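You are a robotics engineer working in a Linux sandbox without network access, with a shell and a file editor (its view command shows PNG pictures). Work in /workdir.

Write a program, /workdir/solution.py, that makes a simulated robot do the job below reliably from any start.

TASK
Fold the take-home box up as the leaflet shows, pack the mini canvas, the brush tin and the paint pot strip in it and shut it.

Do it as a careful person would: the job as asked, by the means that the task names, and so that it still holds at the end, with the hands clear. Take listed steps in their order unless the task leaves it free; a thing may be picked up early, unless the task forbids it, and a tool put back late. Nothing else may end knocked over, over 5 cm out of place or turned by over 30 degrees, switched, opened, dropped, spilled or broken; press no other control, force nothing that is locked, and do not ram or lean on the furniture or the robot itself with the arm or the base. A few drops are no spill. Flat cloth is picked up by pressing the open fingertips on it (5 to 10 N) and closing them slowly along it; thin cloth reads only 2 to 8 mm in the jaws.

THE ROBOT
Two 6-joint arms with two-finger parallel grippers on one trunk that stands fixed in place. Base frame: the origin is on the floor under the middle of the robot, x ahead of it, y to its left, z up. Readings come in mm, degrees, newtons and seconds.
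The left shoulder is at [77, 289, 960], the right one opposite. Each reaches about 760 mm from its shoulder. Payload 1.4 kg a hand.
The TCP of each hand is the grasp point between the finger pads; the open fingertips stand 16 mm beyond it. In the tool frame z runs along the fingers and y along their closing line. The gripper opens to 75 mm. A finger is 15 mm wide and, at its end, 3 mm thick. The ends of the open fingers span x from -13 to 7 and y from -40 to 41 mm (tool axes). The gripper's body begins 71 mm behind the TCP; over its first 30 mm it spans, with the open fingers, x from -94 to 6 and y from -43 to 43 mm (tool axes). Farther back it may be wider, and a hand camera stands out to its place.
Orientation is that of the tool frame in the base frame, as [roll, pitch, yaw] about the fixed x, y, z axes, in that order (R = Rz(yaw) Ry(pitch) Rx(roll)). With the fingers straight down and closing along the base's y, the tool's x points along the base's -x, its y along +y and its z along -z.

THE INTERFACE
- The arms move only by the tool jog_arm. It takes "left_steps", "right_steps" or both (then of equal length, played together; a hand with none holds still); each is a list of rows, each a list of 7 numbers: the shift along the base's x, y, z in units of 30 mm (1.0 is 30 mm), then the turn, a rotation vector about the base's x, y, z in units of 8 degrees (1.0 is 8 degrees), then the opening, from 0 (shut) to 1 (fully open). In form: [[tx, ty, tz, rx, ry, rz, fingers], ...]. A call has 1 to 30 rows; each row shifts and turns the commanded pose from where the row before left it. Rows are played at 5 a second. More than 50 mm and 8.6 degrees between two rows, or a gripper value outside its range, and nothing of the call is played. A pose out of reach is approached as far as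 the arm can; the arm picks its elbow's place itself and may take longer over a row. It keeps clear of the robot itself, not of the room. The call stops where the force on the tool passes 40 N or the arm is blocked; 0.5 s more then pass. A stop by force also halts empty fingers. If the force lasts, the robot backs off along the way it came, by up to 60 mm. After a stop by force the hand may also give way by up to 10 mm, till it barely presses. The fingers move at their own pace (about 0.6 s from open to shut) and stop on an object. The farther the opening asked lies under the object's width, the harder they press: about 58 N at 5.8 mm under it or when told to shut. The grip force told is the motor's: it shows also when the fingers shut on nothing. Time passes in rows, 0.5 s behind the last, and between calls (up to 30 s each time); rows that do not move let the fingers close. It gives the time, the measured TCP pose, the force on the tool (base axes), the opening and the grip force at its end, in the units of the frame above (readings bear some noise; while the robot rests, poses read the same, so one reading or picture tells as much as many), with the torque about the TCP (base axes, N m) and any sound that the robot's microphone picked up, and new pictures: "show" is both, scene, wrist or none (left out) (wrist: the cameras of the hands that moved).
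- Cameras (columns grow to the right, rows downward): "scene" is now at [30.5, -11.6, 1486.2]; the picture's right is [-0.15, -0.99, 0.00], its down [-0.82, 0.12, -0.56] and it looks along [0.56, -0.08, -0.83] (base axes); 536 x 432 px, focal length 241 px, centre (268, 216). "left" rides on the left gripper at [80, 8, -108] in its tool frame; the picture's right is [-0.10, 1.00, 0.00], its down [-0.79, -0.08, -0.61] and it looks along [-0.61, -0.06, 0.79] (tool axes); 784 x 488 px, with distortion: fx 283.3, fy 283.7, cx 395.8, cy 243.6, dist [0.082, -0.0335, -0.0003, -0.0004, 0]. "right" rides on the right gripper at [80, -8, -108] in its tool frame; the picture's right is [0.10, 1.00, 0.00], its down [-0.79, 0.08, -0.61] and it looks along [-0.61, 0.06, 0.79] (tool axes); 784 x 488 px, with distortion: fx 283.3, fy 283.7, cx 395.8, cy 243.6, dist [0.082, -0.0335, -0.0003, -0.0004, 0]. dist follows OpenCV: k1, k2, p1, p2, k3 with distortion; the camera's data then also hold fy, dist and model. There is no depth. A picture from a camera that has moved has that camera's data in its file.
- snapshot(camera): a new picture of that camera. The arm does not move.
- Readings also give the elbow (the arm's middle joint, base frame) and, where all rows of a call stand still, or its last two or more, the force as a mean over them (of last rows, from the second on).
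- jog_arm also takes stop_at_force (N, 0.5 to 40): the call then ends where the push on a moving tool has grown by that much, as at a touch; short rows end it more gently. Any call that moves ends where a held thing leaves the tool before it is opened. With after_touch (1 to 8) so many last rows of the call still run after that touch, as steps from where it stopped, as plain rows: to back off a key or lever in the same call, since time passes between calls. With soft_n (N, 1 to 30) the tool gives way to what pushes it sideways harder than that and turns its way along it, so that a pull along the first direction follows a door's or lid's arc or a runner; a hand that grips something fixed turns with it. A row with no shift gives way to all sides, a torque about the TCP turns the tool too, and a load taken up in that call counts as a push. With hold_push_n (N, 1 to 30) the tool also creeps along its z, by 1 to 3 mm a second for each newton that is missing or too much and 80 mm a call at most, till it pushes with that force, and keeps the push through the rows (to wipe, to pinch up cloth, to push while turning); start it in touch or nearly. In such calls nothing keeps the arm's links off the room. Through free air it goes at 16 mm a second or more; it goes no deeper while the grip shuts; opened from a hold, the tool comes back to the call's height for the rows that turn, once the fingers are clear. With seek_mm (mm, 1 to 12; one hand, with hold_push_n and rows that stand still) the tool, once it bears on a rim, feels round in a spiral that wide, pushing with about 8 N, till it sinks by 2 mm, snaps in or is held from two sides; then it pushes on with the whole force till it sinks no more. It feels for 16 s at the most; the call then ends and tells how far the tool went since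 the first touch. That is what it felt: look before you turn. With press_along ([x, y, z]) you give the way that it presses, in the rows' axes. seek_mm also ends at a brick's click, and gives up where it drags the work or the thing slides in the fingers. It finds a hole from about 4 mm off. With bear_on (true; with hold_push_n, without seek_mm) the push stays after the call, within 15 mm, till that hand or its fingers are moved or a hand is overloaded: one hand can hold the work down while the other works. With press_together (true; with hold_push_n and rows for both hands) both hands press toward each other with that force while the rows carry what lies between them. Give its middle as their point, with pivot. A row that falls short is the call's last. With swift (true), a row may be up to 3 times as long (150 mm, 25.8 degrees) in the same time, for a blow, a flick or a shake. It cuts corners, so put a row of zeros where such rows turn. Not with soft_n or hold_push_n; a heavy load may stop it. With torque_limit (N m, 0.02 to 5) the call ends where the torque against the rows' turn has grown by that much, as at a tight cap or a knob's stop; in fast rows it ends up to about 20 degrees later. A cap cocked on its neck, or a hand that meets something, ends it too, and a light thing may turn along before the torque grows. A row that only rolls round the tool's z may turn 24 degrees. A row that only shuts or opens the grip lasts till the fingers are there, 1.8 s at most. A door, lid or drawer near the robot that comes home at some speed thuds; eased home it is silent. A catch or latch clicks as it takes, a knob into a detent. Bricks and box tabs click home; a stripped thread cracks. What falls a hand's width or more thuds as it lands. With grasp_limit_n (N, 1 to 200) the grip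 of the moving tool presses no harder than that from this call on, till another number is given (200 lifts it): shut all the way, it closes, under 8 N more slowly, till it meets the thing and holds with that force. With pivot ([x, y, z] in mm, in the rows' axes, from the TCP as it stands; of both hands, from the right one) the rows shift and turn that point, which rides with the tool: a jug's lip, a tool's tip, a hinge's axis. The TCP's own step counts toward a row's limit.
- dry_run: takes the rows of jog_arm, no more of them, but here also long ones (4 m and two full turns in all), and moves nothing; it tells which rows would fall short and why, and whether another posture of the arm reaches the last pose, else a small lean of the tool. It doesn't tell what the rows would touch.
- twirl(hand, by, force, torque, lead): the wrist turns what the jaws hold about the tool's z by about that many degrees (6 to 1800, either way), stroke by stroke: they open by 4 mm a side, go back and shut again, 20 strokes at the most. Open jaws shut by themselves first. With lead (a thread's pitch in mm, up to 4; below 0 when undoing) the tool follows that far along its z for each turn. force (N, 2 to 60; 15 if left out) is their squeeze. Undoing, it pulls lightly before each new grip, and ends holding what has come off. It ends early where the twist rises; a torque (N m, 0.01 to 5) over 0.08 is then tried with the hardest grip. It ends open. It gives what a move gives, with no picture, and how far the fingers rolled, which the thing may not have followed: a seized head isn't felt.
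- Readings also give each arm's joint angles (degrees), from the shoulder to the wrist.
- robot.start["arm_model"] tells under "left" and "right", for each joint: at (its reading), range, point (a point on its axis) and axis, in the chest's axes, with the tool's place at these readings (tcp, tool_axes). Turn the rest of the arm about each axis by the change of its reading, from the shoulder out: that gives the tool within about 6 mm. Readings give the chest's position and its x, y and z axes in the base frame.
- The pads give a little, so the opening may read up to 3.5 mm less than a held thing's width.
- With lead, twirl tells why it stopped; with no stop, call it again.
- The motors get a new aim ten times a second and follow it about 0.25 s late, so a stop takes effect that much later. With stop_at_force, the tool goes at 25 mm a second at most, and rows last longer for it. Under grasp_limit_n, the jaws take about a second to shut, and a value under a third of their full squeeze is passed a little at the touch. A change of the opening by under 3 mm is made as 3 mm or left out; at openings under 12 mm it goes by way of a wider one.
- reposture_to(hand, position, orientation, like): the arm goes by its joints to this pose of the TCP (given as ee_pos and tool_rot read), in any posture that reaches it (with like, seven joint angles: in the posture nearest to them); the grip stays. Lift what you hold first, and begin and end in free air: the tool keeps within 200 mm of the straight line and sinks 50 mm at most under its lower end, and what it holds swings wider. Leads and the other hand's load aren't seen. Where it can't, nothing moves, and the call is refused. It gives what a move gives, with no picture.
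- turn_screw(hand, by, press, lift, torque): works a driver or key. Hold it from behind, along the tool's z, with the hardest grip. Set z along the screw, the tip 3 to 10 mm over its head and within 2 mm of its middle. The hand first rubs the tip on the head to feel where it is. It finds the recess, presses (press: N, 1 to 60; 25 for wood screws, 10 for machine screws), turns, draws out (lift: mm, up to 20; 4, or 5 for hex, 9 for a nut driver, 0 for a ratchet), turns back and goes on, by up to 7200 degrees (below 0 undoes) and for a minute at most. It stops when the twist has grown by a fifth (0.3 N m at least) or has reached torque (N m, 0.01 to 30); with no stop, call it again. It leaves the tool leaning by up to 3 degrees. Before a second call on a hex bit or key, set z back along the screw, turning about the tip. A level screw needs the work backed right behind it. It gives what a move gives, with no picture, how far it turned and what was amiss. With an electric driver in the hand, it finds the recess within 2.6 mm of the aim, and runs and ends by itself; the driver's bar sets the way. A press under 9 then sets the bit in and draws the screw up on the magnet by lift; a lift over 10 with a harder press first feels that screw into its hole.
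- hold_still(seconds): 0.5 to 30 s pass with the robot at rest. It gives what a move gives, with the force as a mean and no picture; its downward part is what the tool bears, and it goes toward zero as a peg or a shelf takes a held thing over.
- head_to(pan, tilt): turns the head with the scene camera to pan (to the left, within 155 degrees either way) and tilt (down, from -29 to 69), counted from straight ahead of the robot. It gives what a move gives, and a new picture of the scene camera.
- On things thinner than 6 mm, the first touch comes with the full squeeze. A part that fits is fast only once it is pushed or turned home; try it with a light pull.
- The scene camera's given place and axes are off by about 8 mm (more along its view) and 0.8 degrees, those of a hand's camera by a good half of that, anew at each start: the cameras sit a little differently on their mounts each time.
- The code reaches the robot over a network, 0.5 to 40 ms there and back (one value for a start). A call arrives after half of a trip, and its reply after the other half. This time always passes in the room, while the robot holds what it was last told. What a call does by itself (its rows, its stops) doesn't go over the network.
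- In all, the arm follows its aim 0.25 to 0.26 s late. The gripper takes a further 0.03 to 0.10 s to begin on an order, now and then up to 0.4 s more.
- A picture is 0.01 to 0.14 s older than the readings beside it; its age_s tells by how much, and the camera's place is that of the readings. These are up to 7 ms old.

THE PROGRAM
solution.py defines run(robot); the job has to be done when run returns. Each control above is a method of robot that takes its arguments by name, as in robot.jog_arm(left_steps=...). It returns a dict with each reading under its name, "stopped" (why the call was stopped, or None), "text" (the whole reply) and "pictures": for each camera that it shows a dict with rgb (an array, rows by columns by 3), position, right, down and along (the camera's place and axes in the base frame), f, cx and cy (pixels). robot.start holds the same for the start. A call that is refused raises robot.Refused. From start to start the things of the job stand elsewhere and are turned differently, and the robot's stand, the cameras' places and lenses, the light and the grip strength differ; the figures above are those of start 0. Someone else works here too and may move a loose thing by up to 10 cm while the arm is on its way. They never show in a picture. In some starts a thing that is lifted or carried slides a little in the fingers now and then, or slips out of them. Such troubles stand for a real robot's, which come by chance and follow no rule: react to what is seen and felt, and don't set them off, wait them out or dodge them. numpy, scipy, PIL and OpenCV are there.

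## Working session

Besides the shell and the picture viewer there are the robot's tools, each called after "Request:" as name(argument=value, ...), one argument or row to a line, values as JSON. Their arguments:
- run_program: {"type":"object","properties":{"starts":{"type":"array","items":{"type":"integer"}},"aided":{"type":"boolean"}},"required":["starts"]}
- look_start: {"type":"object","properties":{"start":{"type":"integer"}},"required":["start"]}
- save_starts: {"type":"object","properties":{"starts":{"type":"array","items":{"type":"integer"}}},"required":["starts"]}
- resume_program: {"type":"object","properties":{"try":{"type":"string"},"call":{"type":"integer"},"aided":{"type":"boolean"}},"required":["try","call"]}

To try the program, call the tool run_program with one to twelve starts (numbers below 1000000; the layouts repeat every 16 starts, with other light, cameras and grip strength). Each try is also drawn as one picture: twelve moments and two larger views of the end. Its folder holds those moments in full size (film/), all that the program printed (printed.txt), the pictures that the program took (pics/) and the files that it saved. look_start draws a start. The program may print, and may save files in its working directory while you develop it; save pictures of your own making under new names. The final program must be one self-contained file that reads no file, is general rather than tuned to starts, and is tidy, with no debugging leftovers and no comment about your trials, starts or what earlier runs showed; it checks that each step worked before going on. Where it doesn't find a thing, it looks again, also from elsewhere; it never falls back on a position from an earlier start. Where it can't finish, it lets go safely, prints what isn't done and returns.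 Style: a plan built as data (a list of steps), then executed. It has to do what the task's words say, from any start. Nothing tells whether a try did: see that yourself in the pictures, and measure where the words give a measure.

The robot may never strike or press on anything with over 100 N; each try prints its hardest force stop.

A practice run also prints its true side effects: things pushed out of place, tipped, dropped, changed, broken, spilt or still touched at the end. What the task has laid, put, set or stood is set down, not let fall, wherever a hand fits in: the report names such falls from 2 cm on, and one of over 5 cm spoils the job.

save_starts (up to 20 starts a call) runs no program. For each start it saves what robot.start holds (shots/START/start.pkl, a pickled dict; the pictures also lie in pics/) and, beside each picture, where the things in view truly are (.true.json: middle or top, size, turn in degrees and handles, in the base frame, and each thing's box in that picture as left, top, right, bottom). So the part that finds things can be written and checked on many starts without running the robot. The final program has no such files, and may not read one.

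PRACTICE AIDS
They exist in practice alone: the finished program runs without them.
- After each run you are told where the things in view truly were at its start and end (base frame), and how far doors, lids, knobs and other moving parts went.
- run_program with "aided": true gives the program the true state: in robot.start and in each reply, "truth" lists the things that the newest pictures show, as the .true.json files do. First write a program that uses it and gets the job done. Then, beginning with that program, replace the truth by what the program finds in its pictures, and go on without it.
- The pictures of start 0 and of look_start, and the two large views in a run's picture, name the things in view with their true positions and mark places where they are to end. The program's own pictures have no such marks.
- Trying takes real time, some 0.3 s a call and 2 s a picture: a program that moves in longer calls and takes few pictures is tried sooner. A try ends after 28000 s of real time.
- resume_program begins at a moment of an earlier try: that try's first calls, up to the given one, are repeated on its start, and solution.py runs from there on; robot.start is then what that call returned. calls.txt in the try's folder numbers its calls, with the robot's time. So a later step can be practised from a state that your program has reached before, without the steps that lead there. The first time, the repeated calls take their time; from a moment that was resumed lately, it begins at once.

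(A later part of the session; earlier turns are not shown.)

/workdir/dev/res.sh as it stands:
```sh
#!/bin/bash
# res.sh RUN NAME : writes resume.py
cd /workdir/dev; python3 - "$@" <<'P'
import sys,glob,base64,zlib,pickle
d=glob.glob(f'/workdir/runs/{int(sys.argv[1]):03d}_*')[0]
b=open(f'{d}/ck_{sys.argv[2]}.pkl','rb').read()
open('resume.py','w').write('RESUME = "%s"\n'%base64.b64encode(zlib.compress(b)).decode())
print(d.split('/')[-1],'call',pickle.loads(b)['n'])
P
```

```bash
cd /workdir; ls; ls dev; wc -l dev/*.py; cat dev/b.sh; tail -30 solution.py
```

```text
__pycache__
dev
lay.py
pics
runs
shots
solution.py
start0
arm.py
b.sh
base0.py
cal5.pkl
cam.py
cur.py
devjob.py
devtools.py
e1.py
e2.py
e3.py
e4.py
e5.py
e6.py
e7.py
fit0.py
job.py
kin.py
lg.py
load.py
mk.sh
mock.py
model.py
r1.py
r2.py
r3.py
r4.py
r5.py
res.sh
resume.py
sheet.py
t1.py
t10.py
t11.py
t2.py
t3.py
t4.py
t5.py
t6.py
t7.py
t8.py
t9.py
xp.py
   318 dev/arm.py
    85 dev/base0.py
    40 dev/cam.py
     3 dev/cur.py
    42 dev/devjob.py
    63 dev/devtools.py
    16 dev/e1.py
    29 dev/e2.py
    53 dev/e3.py
    26 dev/e4.py
    25 dev/e5.py
    31 dev/e6.py
    34 dev/e7.py
    99 dev/fit0.py
   408 dev/job.py
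    70 dev/kin.py
     9 dev/lg.py
    26 dev/load.py
    60 dev/mock.py
    40 dev/model.py
    34 dev/r1.py
     7 dev/r2.py
    15 dev/r3.py
    14 dev/r4.py
    22 dev/r5.py
     1 dev/resume.py
    24 dev/sheet.py
    16 dev/t1.py
     9 dev/t10.py
    12 dev/t11.py
    32 dev/t2.py
    12 dev/t3.py
    13 dev/t4.py
    18 dev/t5.py
    29 dev/t6.py
    31 dev/t7.py
    21 dev/t8.py
    37 dev/t9.py
    60 dev/xp.py
  1884 total
#!/bin/bash
# b.sh RUN CK  < run-body
cd /workdir/dev; cat > cur.py
if [ "$1" = "-" ]; then echo > resume.py; else ./res.sh $1 $2; fi
./mk.sh kin.py cam.py model.py fit0.py arm.py job.py devtools.py xp.py devjob.py resume.py cur.py
python3 mock.py 2>&1 | tail -${TAIL:-12} | cut -c1-220
def _tell(self, h, tag=''):
    tell(self.rig, h, tag)
Job.look, Job.tell = _look, _tell

def dev(robot, steps, fix=False, scene=True):
    spy, rig = begin(robot)
    job = Job(rig)
    vars(job).update(getattr(spy, 'extra', {}).get('job', {}) if 'RESUME' in globals() else {})
    try:
        if fix: fix_mount(rig)
        if scene: rig.picture('scene')
        job.look()
        for step in steps:
            if step[0] == 'ck':
                spy.ckpt(step[1], job={k: v for k, v in vars(job).items() if k != 'rig'})
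            elif callable(step[0]):
                step[0](job, *step[1:])
            else:
                getattr(job, step[0])(*step[1:])
            if 'AFTER' in globals(): AFTER(step)
        print(spy.state(True))
    finally:
        spy.save()

def verbose(job, v):
    global VERBOSE; VERBOSE = v
RESUME = "eJy9Wnk8VOv/H7t2haSVqEuLRETbcxJRlBCJxGAYgxnGWENDdqOUSXvpRgttttL6TOreUt1CmxZLlCWJQstt8RtzniMGcXt9X7/zh7O9z/vz/izP5znnGWzxnU/0SYItjKvGEaFzTadwJFhMfxaV23lhBIvsSZlNZXhTlJwZQYJL4nSyN4UrfIcj6UKhs5gUrgNXzRgL0hRQGvMc2fgBFlMmOKBwxP08QhCKkoZuulWhA2kSQokFkwO5/BtKgnOOOMvDi8U1JXGGujEYLEcWw8cxBOeIKSYM1OOPUkVMp/hzhnl70D2UXMj0ALJfp2qqZM9LVGlcZwt62hVDB7EyiGaoAGBB6F9BQgeaSCJ1uDHPFT+mjjAlUUf2lBO7prscSQ+6n4crBSmR6xE6JXSPI8Z3Szh8PGHvcFnOhFx00KmGCBZucYgz09+PqsTyoCOj3S4g50NkEAmdsCLk/HrCZ4M+nCdyNbDzo3zIHnSWkg+DpeTHYnr4IEG9LiNZvsmIxYawGjuuh6wNxPUFxIFWt5w48fqX5dRd1lAPOp3CVAoke3l1r+txwsnpAvUs8ZCziNWUUNFV4lJUMt3Vi+LHB+JQIr6WwlAyR8KbEcBH8secP5PO34uTgzz8BI+BFoSGJ/Z0bnuNSWijcCR8PAIYLMROxGthLyFidAZ/FLHRY5whflR/liPDh0LHn7TB7/zk5QdGkR8Ypoc7lZ+UnwUrFJNu94mc4aVnzNuIERqqCKn9O5ge8tL4tNymn5727SCzmCBn9+0gKMIDNCgH+ZmX7kynUudow90b29O9rrtEk0hDZnW7Aoycoy4h3KJiPVNGuPbTskFPLu1eXIZdYKrRr9SPwsPvxmTwRw+FzEROTOorRz9BRKJ8UCylhe33qlpfYtj0kkr+7377rkF2MbYQ2aD9Hoo7Q4zX3mXZ7T6ROcTEm/g/yBwRuaVdXGX/0YOReFKcyS6e3RI3sa/EdWGQJz7EGPDmCXtiReQL6eL5rBkoX5DwFvTnrU8VIqMp9c4XMd5+7e0QgQ/d0qXQ09Gft5GPgYRNOnuAbA2sPxBN7DzPLv3/OVteFDehYUbMEUIpEwL2nCfYKGE8NZKQV71GHDsIIaYLQ/8X8wS7AAkx6iXkN+aJSfwEC/zuNk0o9BGW7rPEZgwpcHIaKMFEXmGvqQElOCyN4OojweDCYAp0GC6S7OZFYXXLLnVrzwRGxSEDy4m4JXxGcev2LhuCfMOohB6fZCK6gndZHlIxmHfZbeO6dJK62oaXh6tSoAfd/VdtowsjPC8HEPJ6tQ0fGQLSIgTp3eb7n7BRVphEkwyQEbY32KyI8X1ALo4Wqif+DaJVJBN2hHvdb7QKorUSPa+7ZjYC/1qzdGfc3bzI+AvFDOEXiq671Fk9vjp4oV0hJ2pXA2UlCGnhhVUJQcjUuV0eavf0sNf4p+oIyIIRgLcpWdje/J/NUO9X74QjBINZqAQn9DHehSswnLAd0PWhRkSXqMBwIhyBaUKQ3hPXgH0h9Cxhj907m12+/jKbuK9Cs3RfvgpP0l2OMEj9+kp82fUqtt+YpDcTQ9fTqbevg5qk/TkSlCAWk8x3kiNGYzgL2qCIJZczlu7v7ROs4ejCYFI0vP29WB5kJpMczOUMd2RSXBh0/hebvwuLm8KfkARILkeK7opDUvi9LZq7TMSZG8u15KqZipiKmYrFcKklHAlXVrAPpfMhUTc9bnwcfl+MI7KIu3r16pUd/E3wx5TE4jrHLzPhuTRFTWlrhm+aU07St2VBQjs6B8R90i+3FsDl03FEWFxqMfVBpzbqoy5l/JPy+GXjDNnawy6kBGJqyp4bYuo38gQPFsdggiclyHR3Lwo+QziT/SjcriByJASzfrepU/AN//NUQvD52O2CeGfNdMd3NrWffOKCNtGNv3P6XN3DIL/eVne34Ixf+InoHH2rhTmWC3MsF+ZYLszR7YK/vx//hYPp7YcHobP4u0+Y3zhinvg6A0eU3FeYJfknz3omnVrRV8o1X4bInTYm62BPjvgsHrpOB0vn756I2eD7FAvMpBNwzAYrmBzdaPF5HkoQk58hSl92TUVju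DRpERIpfpmTwBO2M57bNAqGu2aDn7Md0DkJ31cJ3SfZ9LyPuWHoua7ncSk+DA96nyHoHANICt6FSauxvZ0j9BoTpyrgYG6d21Er7J+7/M2MiWl3bh1J+F6Mgl+f6IOfP9mBzoMxwUgvQmtYrB343mcTfv2LM+Lbjl9XC8bP77ri+6vJuHT8jXJQyoW3FugcduzwN6snoL06aTztbhMg7vzX61RLRrYF/3zfsYDoBqsncFv+vcsPQ1jA95Ozq+iBCHh8lMSFFXfYcE2xbZNnRzM+tMVYLj59D24ke5wg0MEBKCCueKCdk7ocp/TluFg3x02qmsa1bu5ohrZ3/cuiY0PB8viEv95sjwDqKtmh4SWhYOPsyYui+YJKK3aq333EBidaMw796RcBr9RRtDXa2aDQe+tHvmDYadGfI+LbzyjhNyPNb4ETfXIXf4O1Jvpl1QYqPGutJO86ihM2fv/The2GxtirqGl+cwussfZlR5IWZ35DMXDvbByYJQ+NYDcG06WvIUF0PLwESHgpabdCQYT2vMfJpLwZ/nSWo+VAQWm7/LTV7EcBtL8Y5eGn0wAnN/ikzgmogeUNE5zKy5pBsWq7uOSdXHjbXWvJ+ejTMO455bO38yhoeExKQ2ZrDbQx3LrIf21DD6P9tGkikwfLJSqcVaywcZfaI2atGoFtG7b+8ohwOx4eBBdv118/vnCh7v3COb4YtX6H9jN/JhbcGBgkJs8RFMIAzjremnww0KYZxhrHFW95fBSmSsSdfGhYBOrI7RN4J07B1Jj9J9ZUN4Ol10arNL48AycvenXMsfQWvGw6aevIhByYn3tecftqvAJi+B9w7gyyV99VgCxq+n41pmV7fIHBo3Zh2bNVeJZJ7PoJ7k7YyrwDrA1m/JfEP04Y3bxsjcn76s5UP/kDD6M4/sX1K15i0ArtgdC+676AV9S/rzHWjXVsQEXkq4tPQXiqHWnnu0bwNkVzSLZEC1AulAkzVH0F9Aor5LcEvwP5e7RW+KU1IrWujED6r3lfKQbdumLyCLbteHvQbmgblD7gcISW1wL/yE+LqHzaAu2/FykvvNUAMwIyyeZ11bhaCV/HvmuhG/GqDrGj1OMknvqD7wGzE6fx3v3QG2oX54TZBCUsbj1gjCk/Tp/oFGGNPR65W8PZtQ1Vaedncef7bbexRmEyGcw+bI3rssW7U3/+u0fRQ7DjccI8K502cG3s4yMb22thYNlVB2rHV/CU993eUUYEM9OfqfFZRJr36m+mqtL343Dm8chl7jGJ8PnuokiV3VXA+13c/HuzG0BGnZOKZXYZPC2zMvwrzIQ6JneqZ34eje0/tXLm2BfivNmLD61/zXgNzdis44ZfboAo9aWcY+eugvaQCvGVyw6DafL7HcFSNojMWdfs9hkCz0WTx1zYkglEabElE45lwNhhRelNllng+H3vgzIuN1CPcfMIGkxlDX5DFUvBVxrUfsl9tNE8SzHUBFs94lOmTpkZVpA66Wv+/JWYcUrTZrFwE8x/QcmWwwtssPvGL5LiLyzsZ0j3PwyEy/7n+fkLZ8H1cjhIQhIpSzy9wvzvP7BWq4qANJY8JlbjOY1Lqema5Lp7P0DTWff88ouIxCpw4Bz9sZkDf3+iCIz99Bq0N0c0la1sBPKpraVfsu/BjIpn2mtOl8Nnp77dVk/JgQfuiTYpU9+A/Or76rlvX/ajvVtjXHzJ5cKPbX6Y3YWtOQ7DzXk3o6wPeS3urzFKmkoSGg2U+H9bdqVODfRkgNUviuPPjnGHUVujhv4jTwNHVIynXKlMhXaFyipJvrtgk47YqfOOm8AahFOzfpaVqLYNsM6tnxZgGgKjL/AsPN1OAzvrE+3lGkeAvAWn6XY1HcQiPj+EG+kaYJ/REACUVZVnzY48Are3TU1IMN0L4/zV7ROrfcFRZDcG8RG4mlcxpK2sB4ArKydr2FAEzpeEfbi/NAVuRPoIuwRfCsJxFgUW3UkuAkOj9KZ9lUyFjciPGUhfJLKbhfhEEI50ccGtzy/SBMOHxf11fTdwS+UebDDEyo6FrrhvuAx79pqh477BFptjEXcsf4EWdk4HU5hYaY1JzFEpSFK1/s/1PVCdg0HXt43jRfUZhipYiFhcYp6pLOZyo0Fkzl/1v1Pfk6z+zhhWUQn/nRFsLelVDlYxW0QbY+tAvs6S4sSqehDADC/O310DrA/cUZrvVAgcl6RMOLO7DEplHfTN4L4Ca2Ytks+Z+3rg+l63SXv35Eg/7NvdyQafVlrxXmcb1KbVJg6yvi1nzPHQDYoGYU5HrSumJoLmoPe1P7wigWqcX9Gb4B1gntW7MjvPM/CAyAu3LX+kg0SEU9ojs+1b+Skw9N3Ou9Utu4BS0c3YfZPyQYtbtfEn90JIqRyad33zVfAB8Ukh3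KvH+dMLUxLA7KQv6rb8+sm9M/JcXnoOVF9+Y4tRdBaYjewqIz5NhCu8ecVD++g1ICZpEbImvgiaR65xmT/qBtBD+pqQ3RzE910Cx42v+PNbdnwl0DM1NFVUeAwPIz+ckT41ZNeU4EO4lpRYsu6s0kHVt9JOx43Tw1diqXPXf4vkLMfU1n06O6TcCstOdvxc/2EZNvZp6s2qXBts0XifBnnXhbzB1nf/fft36/tvWRYtp1gV+2B/IfheoSx2Ke9HOQeW/059m423NR7LbAabvORyzK5dhhau4aNsKwqBVtveS9Fp+4GlU1o+eUUtPBnxaJnih1p4i1QqYud3E4xzSVmreLoWpIS46ZbeHUR9PwkjiTSG+WN/Sd/VNXqxFLN6trPBYOpg+7c1fdf4tyWpYNF8Jysj3lYgnjc516jGB1zVCTK4IZEOzmW6LlGPzIHT9tarhPplAAuEy9SydXIYAcFK3wYHaQ176O0wyy7I6BH4VmGwLEYtF4RdqimQKCwBHbk4XwrC0aLEX48hJ4Fjq8JfPzcLhU235F61zN8NlZaFMyxu+8A7yC7BF4hwBt9bi9tCmwB4cDK2/s098F79nUXO0voufaKVuN13iM8Y4Spz9GaHD3kDWngtbQmHIdBAfhD62g1wuwTfS4QjDXGOlCK9HlR960X9cE19uQJbNXV5SZSMBfZKcdu5a68wrPzKbA+uhRU2c05TSibTBiuztisIO/a/fD/5r/V9cM9abWtxNUxu7brKFfaymFt0YsPho1m/U98hnGrdHYkvwaiHbnEH/nwFIt9GBmoMfQlm3/x3nX7uGyC15btLOyyHFqXNWd/aSmHk+GubWppPgkULUuEUWg2wTbI7kezYMHB9w5OFc80wX6xCv9p1+cYVPPrMGSlNjYOt73Pu8plJJAbIYk/69DzcFgSGP1f3iTcAT+03arufWgr0YmgLrQ+mwAtvpV5ptUSDbISb7TLafMPxLWDoltd568zmwtqi9yftxJPBq2bJlvHnnODHrbK3DdjxwA/xiSDcqduj5KL2OoAsrwzRYG8K9HpQZfDG1R/uPkPJdnlkAT4hu3WI7zTCncp6dP5dzmHgVnUy8M9FUWCijNU75hFOl75/kF0G4vNFuOD3Wbfs910FP2D56UDyyS4/WpC+/cjuGMRH4uG4VjM9p+ZrJ1F9U/w5EoLfkQRr3j9oU0VJJGoH/5gmwo/hL0tr8dAnR3zCAL5Op6KJbStsV9swxRp7a1EwOfqOFWYpWLBD63YFSwRpow3vm/X/e9GOJtuPjj5W7AQLR1eZ+PMFHMRrhV8fy+T1WLHzI+N7FwaO/7gDx01Hv8ZVOeD42Sn4SpxhEDav8zzXlidYjpFAK3lqCM9DuoO247rHD1a38NYCptVmXGCfr4IuzydusFzR2DX0/+v1zOsBh0xWNEL6w8TCEP79Xdts5m2X9oRtzpezU83p0KS8pW45JR4cJau4r0HLXzTlPnV3G+wCaic/fH002IEniE7ZVtxrtb6f7t6VsI7oBi2+NftlHqWiexNh/sKkBO5OOsS8/9l3JTsRFk2VP3LoRzPI+8tJ38g2Hvytv9Q7VNcblFeJVo1nxgMrkFBEqPWnzemv+AWrdf7xN8Och87F2JuNaBmbDbCpAXVle5+tx6wVdyisKViGGYXW7Kxzt8Her5t6pXGdDu6Drojg38HwdNLm9xcPwUqdoGTcaiGxRyt3gvcj2pKBg+HV4RgQ+3cBUJ2zXqVWqwFuXXvVbm9IDYy4IV6e8LQZ5E6fLhkRkAtK7GrCxTJPAx+R0anyzWYw4NOJjyd31MAbzhIfa9bgi3Q0o4FS56ZbnJM0ai22eeN1+WpLJZ6Uquf0nPG2uFqzXzo6O3jl62FSQVh2qcOVpl1uPC2dtn0HzsT9am2u8zmT2ws+Suo2NsNHw5/GbJLNAYvf1m09cCYSxKfb3NEdlwNUgjfKGDQ2g4/S+sr3xrDBCgWVJe3sCEj+pzowxC4CzKucNonaQSzM0ewG6nWi04cE1cnNxeaFBTZJfjHAVFd4XblSuB7b/Jny/K22IRbbQKk9am6DGe868qPjE/4bBY38yyJif1QlUV1qeq28EcOVdLbBIUW8BrAlL+Xs4U+bAkrqQEK3ksSrb2QUA4N9Fw9dfFEF6GOSpBWu1YDtmd82KOTXgwf2lLgdZnXgu31SQI4Y/pZDYwzEOiPBvezUnQfwVfS2yYolrfDH8oiTFz41wvu+C+XXcupgu+ausDFvq+EI1VRHmWP41E4LGIh1Qc5Vnu6GuVjrSNcFl6QNsEXZ280uxa7HKCbG8lGphthRG+ZFA7oNpsxKmmJJQ8MojP+sqSktvE/ybqtvrk47F9mZPwET5h1dMi7qA0xbIZe+4sYXcHbaSzL2x3cIQgKCKw5Vg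FNqUydLnhvGKyyI5dm4nwHURtY5z/fp4GG5X+X+tFpgM7oh5qzKCRiQv9ho8Zh6ePeGRQnj0Snw0Nz14K0Tb0CZ9mSZyzpS2LvIZr3AeV9gWsrGWGZSEVg5VGGnavYpMPWfzOFvdx0HB82dLYq2b4QbssgvEg/mAtkTm14eM80DklcMXRQL46CG+AaLeeK3wWmDv+b9oD3AQxg9UAj77vX9bwJWDv/ZAZfedOQ0n29OnIFJZZ2eoCY7HzNmiYRo5tlj2z/Wpc7IW4qVr2re9CDeBlOXPiS7yfLuYFfKBv3pNviltxdWySZqnydhl2d1lF6tGI1FSlMzK0sf/s6rbfDRjoDR88tgkn7+EXCvGig0aVddqq4Fj1ccPbo0pQmc+Ko5KlyxFMg5v7Q57FkM9L+LxU+zz4Rnrk3fMsSgHrgb378hfu/VwK+252e8Tss5yMS+2o7R4KUweIkvy2gfqIN9tf3YMUbB7wAbuKpbnvH5hwySWA+TvZ+yQZJcXFi05R4gu8ztRMO9k1CqNul56qooeAPhyDLPpnKl0sCRF/qrH43eAriPjhWzNp8HAa2POszfZUHb1B9KTSbpIBnxRSPcoQRxUUd6Aih3mFz8h2gmsNLde1l5bTZ83vGd3DyBCk8huxzE14xwCaL3vcYwH4Hw4vfzVS6VwEDnOWfMc3PBZKTPCtldh/gCEY4TGzzSweAlWFWr+uxZhiesfo374Yb0/fsDt7sb8c1vxHG6l8yc15gWDOrTrSl0S8LrqfOxw5LbluiHzsI8NkS059U5YXrK9DOXVOQwM/aHWcPPW2PyFg07h5HNB/3p9r9fmrA0J7dca1XA2uirnJj2MtgkwxpW6ou636nv6R9HT6QoPAM7V8466rH3GcASZG9YiL8BWfvd/hVJegNeqGpzR5u+hCKqdVeMa65BqfS0t/VuZeBr1MmyCmod4A1b56g+tnrg+tZ5/Fhl5VoG5nmBXaQYsJ5nP/ID6R+vwS69ya5xrXdQogDNBeu9uK1LoXj9x0uWJSbgloKBvpSMA7TSb76l+Wcy9HK0Ob+2GYBJCLfKIXJz+hE2MF0/88Xmte7QwvYM6W12NBjicXHD6KBk4NVR4GfjHg8+1+F8KxHuylmagkJwCEg1LpLdZR8B3wWnXP90Jw6CwIULz20MgleQXYJvF8KlilRSnmG7gH7bR4Unq9JATuv5pmRPDliL9A1HdtsQ3yKEEx9xnevQfB28MzJInkjaDoqQH1SkbyGym4n4qhHOdcjGP/Z5HB5UfXMvyplrVS7B5i6etUejWBe7OuF6sMZlB0xm73FSSb4uFpgsPy2n1QZre/No6dV48//50tvg+/ebq1azd0pMwgIVjaXdR4zGPpmoOzcsr/yd+vY9uYDfIZog0+bbzrwlj+HZxw9KiuyzwdPqmWp52ndg8peg3dNja4GIvNYlypnXQG1sbZWGcin8MtMxfU9JDdh3KNY+hl43cH1fcdrP8d8UhFmLb23yrPXmHXlXUThywWD791P6RomOoTtB0+LTGYstI8Hm9QE+dZ40uBjMYrLddwD1oruum9z/honznP9NvOcI3iFc2Zs/xxm1nwaKcyqbzo6PAc3rYu9CVhHQu35ZpCzpGjS7yL6T9NcxEIb4xiFcvKbk8NCAKLD4MO2s+Nh0ICLnoPH1GhtYP3i40Wl/AiDsEnxLEC5UZQTVl/kalEp9F/0Q8Biue+xg+1HmBlBD+nSRXUnEdw/hrPRkxoiN+Q7oP2rrvz8pgBzkhwnStxbZXYv4fBBuw98GJ6m+WYOq7zAtvwd6+fOx5w7W+omlGGazw4ZUrroeS6l6cYp1xBQz3N9acsLHBlsUrd+RmXB7sO22/1/Ehet80PWtkhe14+BaJYwancVaMWkUpj+JYfqce6/Xv7ANor4XHlz00I/1Ep6awZ4iFlwHlEcOEXVofQoOLbFMVy55AxSHfTu/eFQFiHcLdtzxVwn41yBdMXFyIvDPTtr70acS5NRM6QisaBy4vg9wHLSwDF/svs+5h9bvaTxb+4dZta2DrW+/la0X/LSSQROdLm0ZkgJlb+54bnTXE+RqWV59QjoIjb/cCzwUmgHzlswvb393GBK4qrZhodnZaSD9bqCT5wX+fL5+w96ZqVmg/YWL3rA1meDqbY+nsZqnwUjE9yfCzbxiEz4+lwYYY6980c72hJdC/9CU/BgJvxZYz5tTFA3zkV09xBeAcJ7Fiw5c+lIAbPWun/M9lgdmv5xTWFd0HixH+rrsIr51CHc/aEL2EKNrwCWCEXwjpgDkIj8Ifd+R3VmIj8BVGnQ8MeUWEktvHHEvBrmff1gQfCIKV8hAm2Dtwt9f4/8A7eBRqg=="
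STEPS=[('park','left'),('crease','right','sideF',20,375),('crease','right','wingF',20,375),('crease','right','flap',20,385),('crease','right','sideN',20,405),('crease','right','wingN',20,405),('ck','b'),
  ('crease','right','sideN',74,405),('crease','right','wingN',90,405),('crease','right','sideF',74,375),('crease','right','wingF',90,375),('crease','right','flap',90,385),('ck','c')]
def run(robot): dev(robot, STEPS)
```

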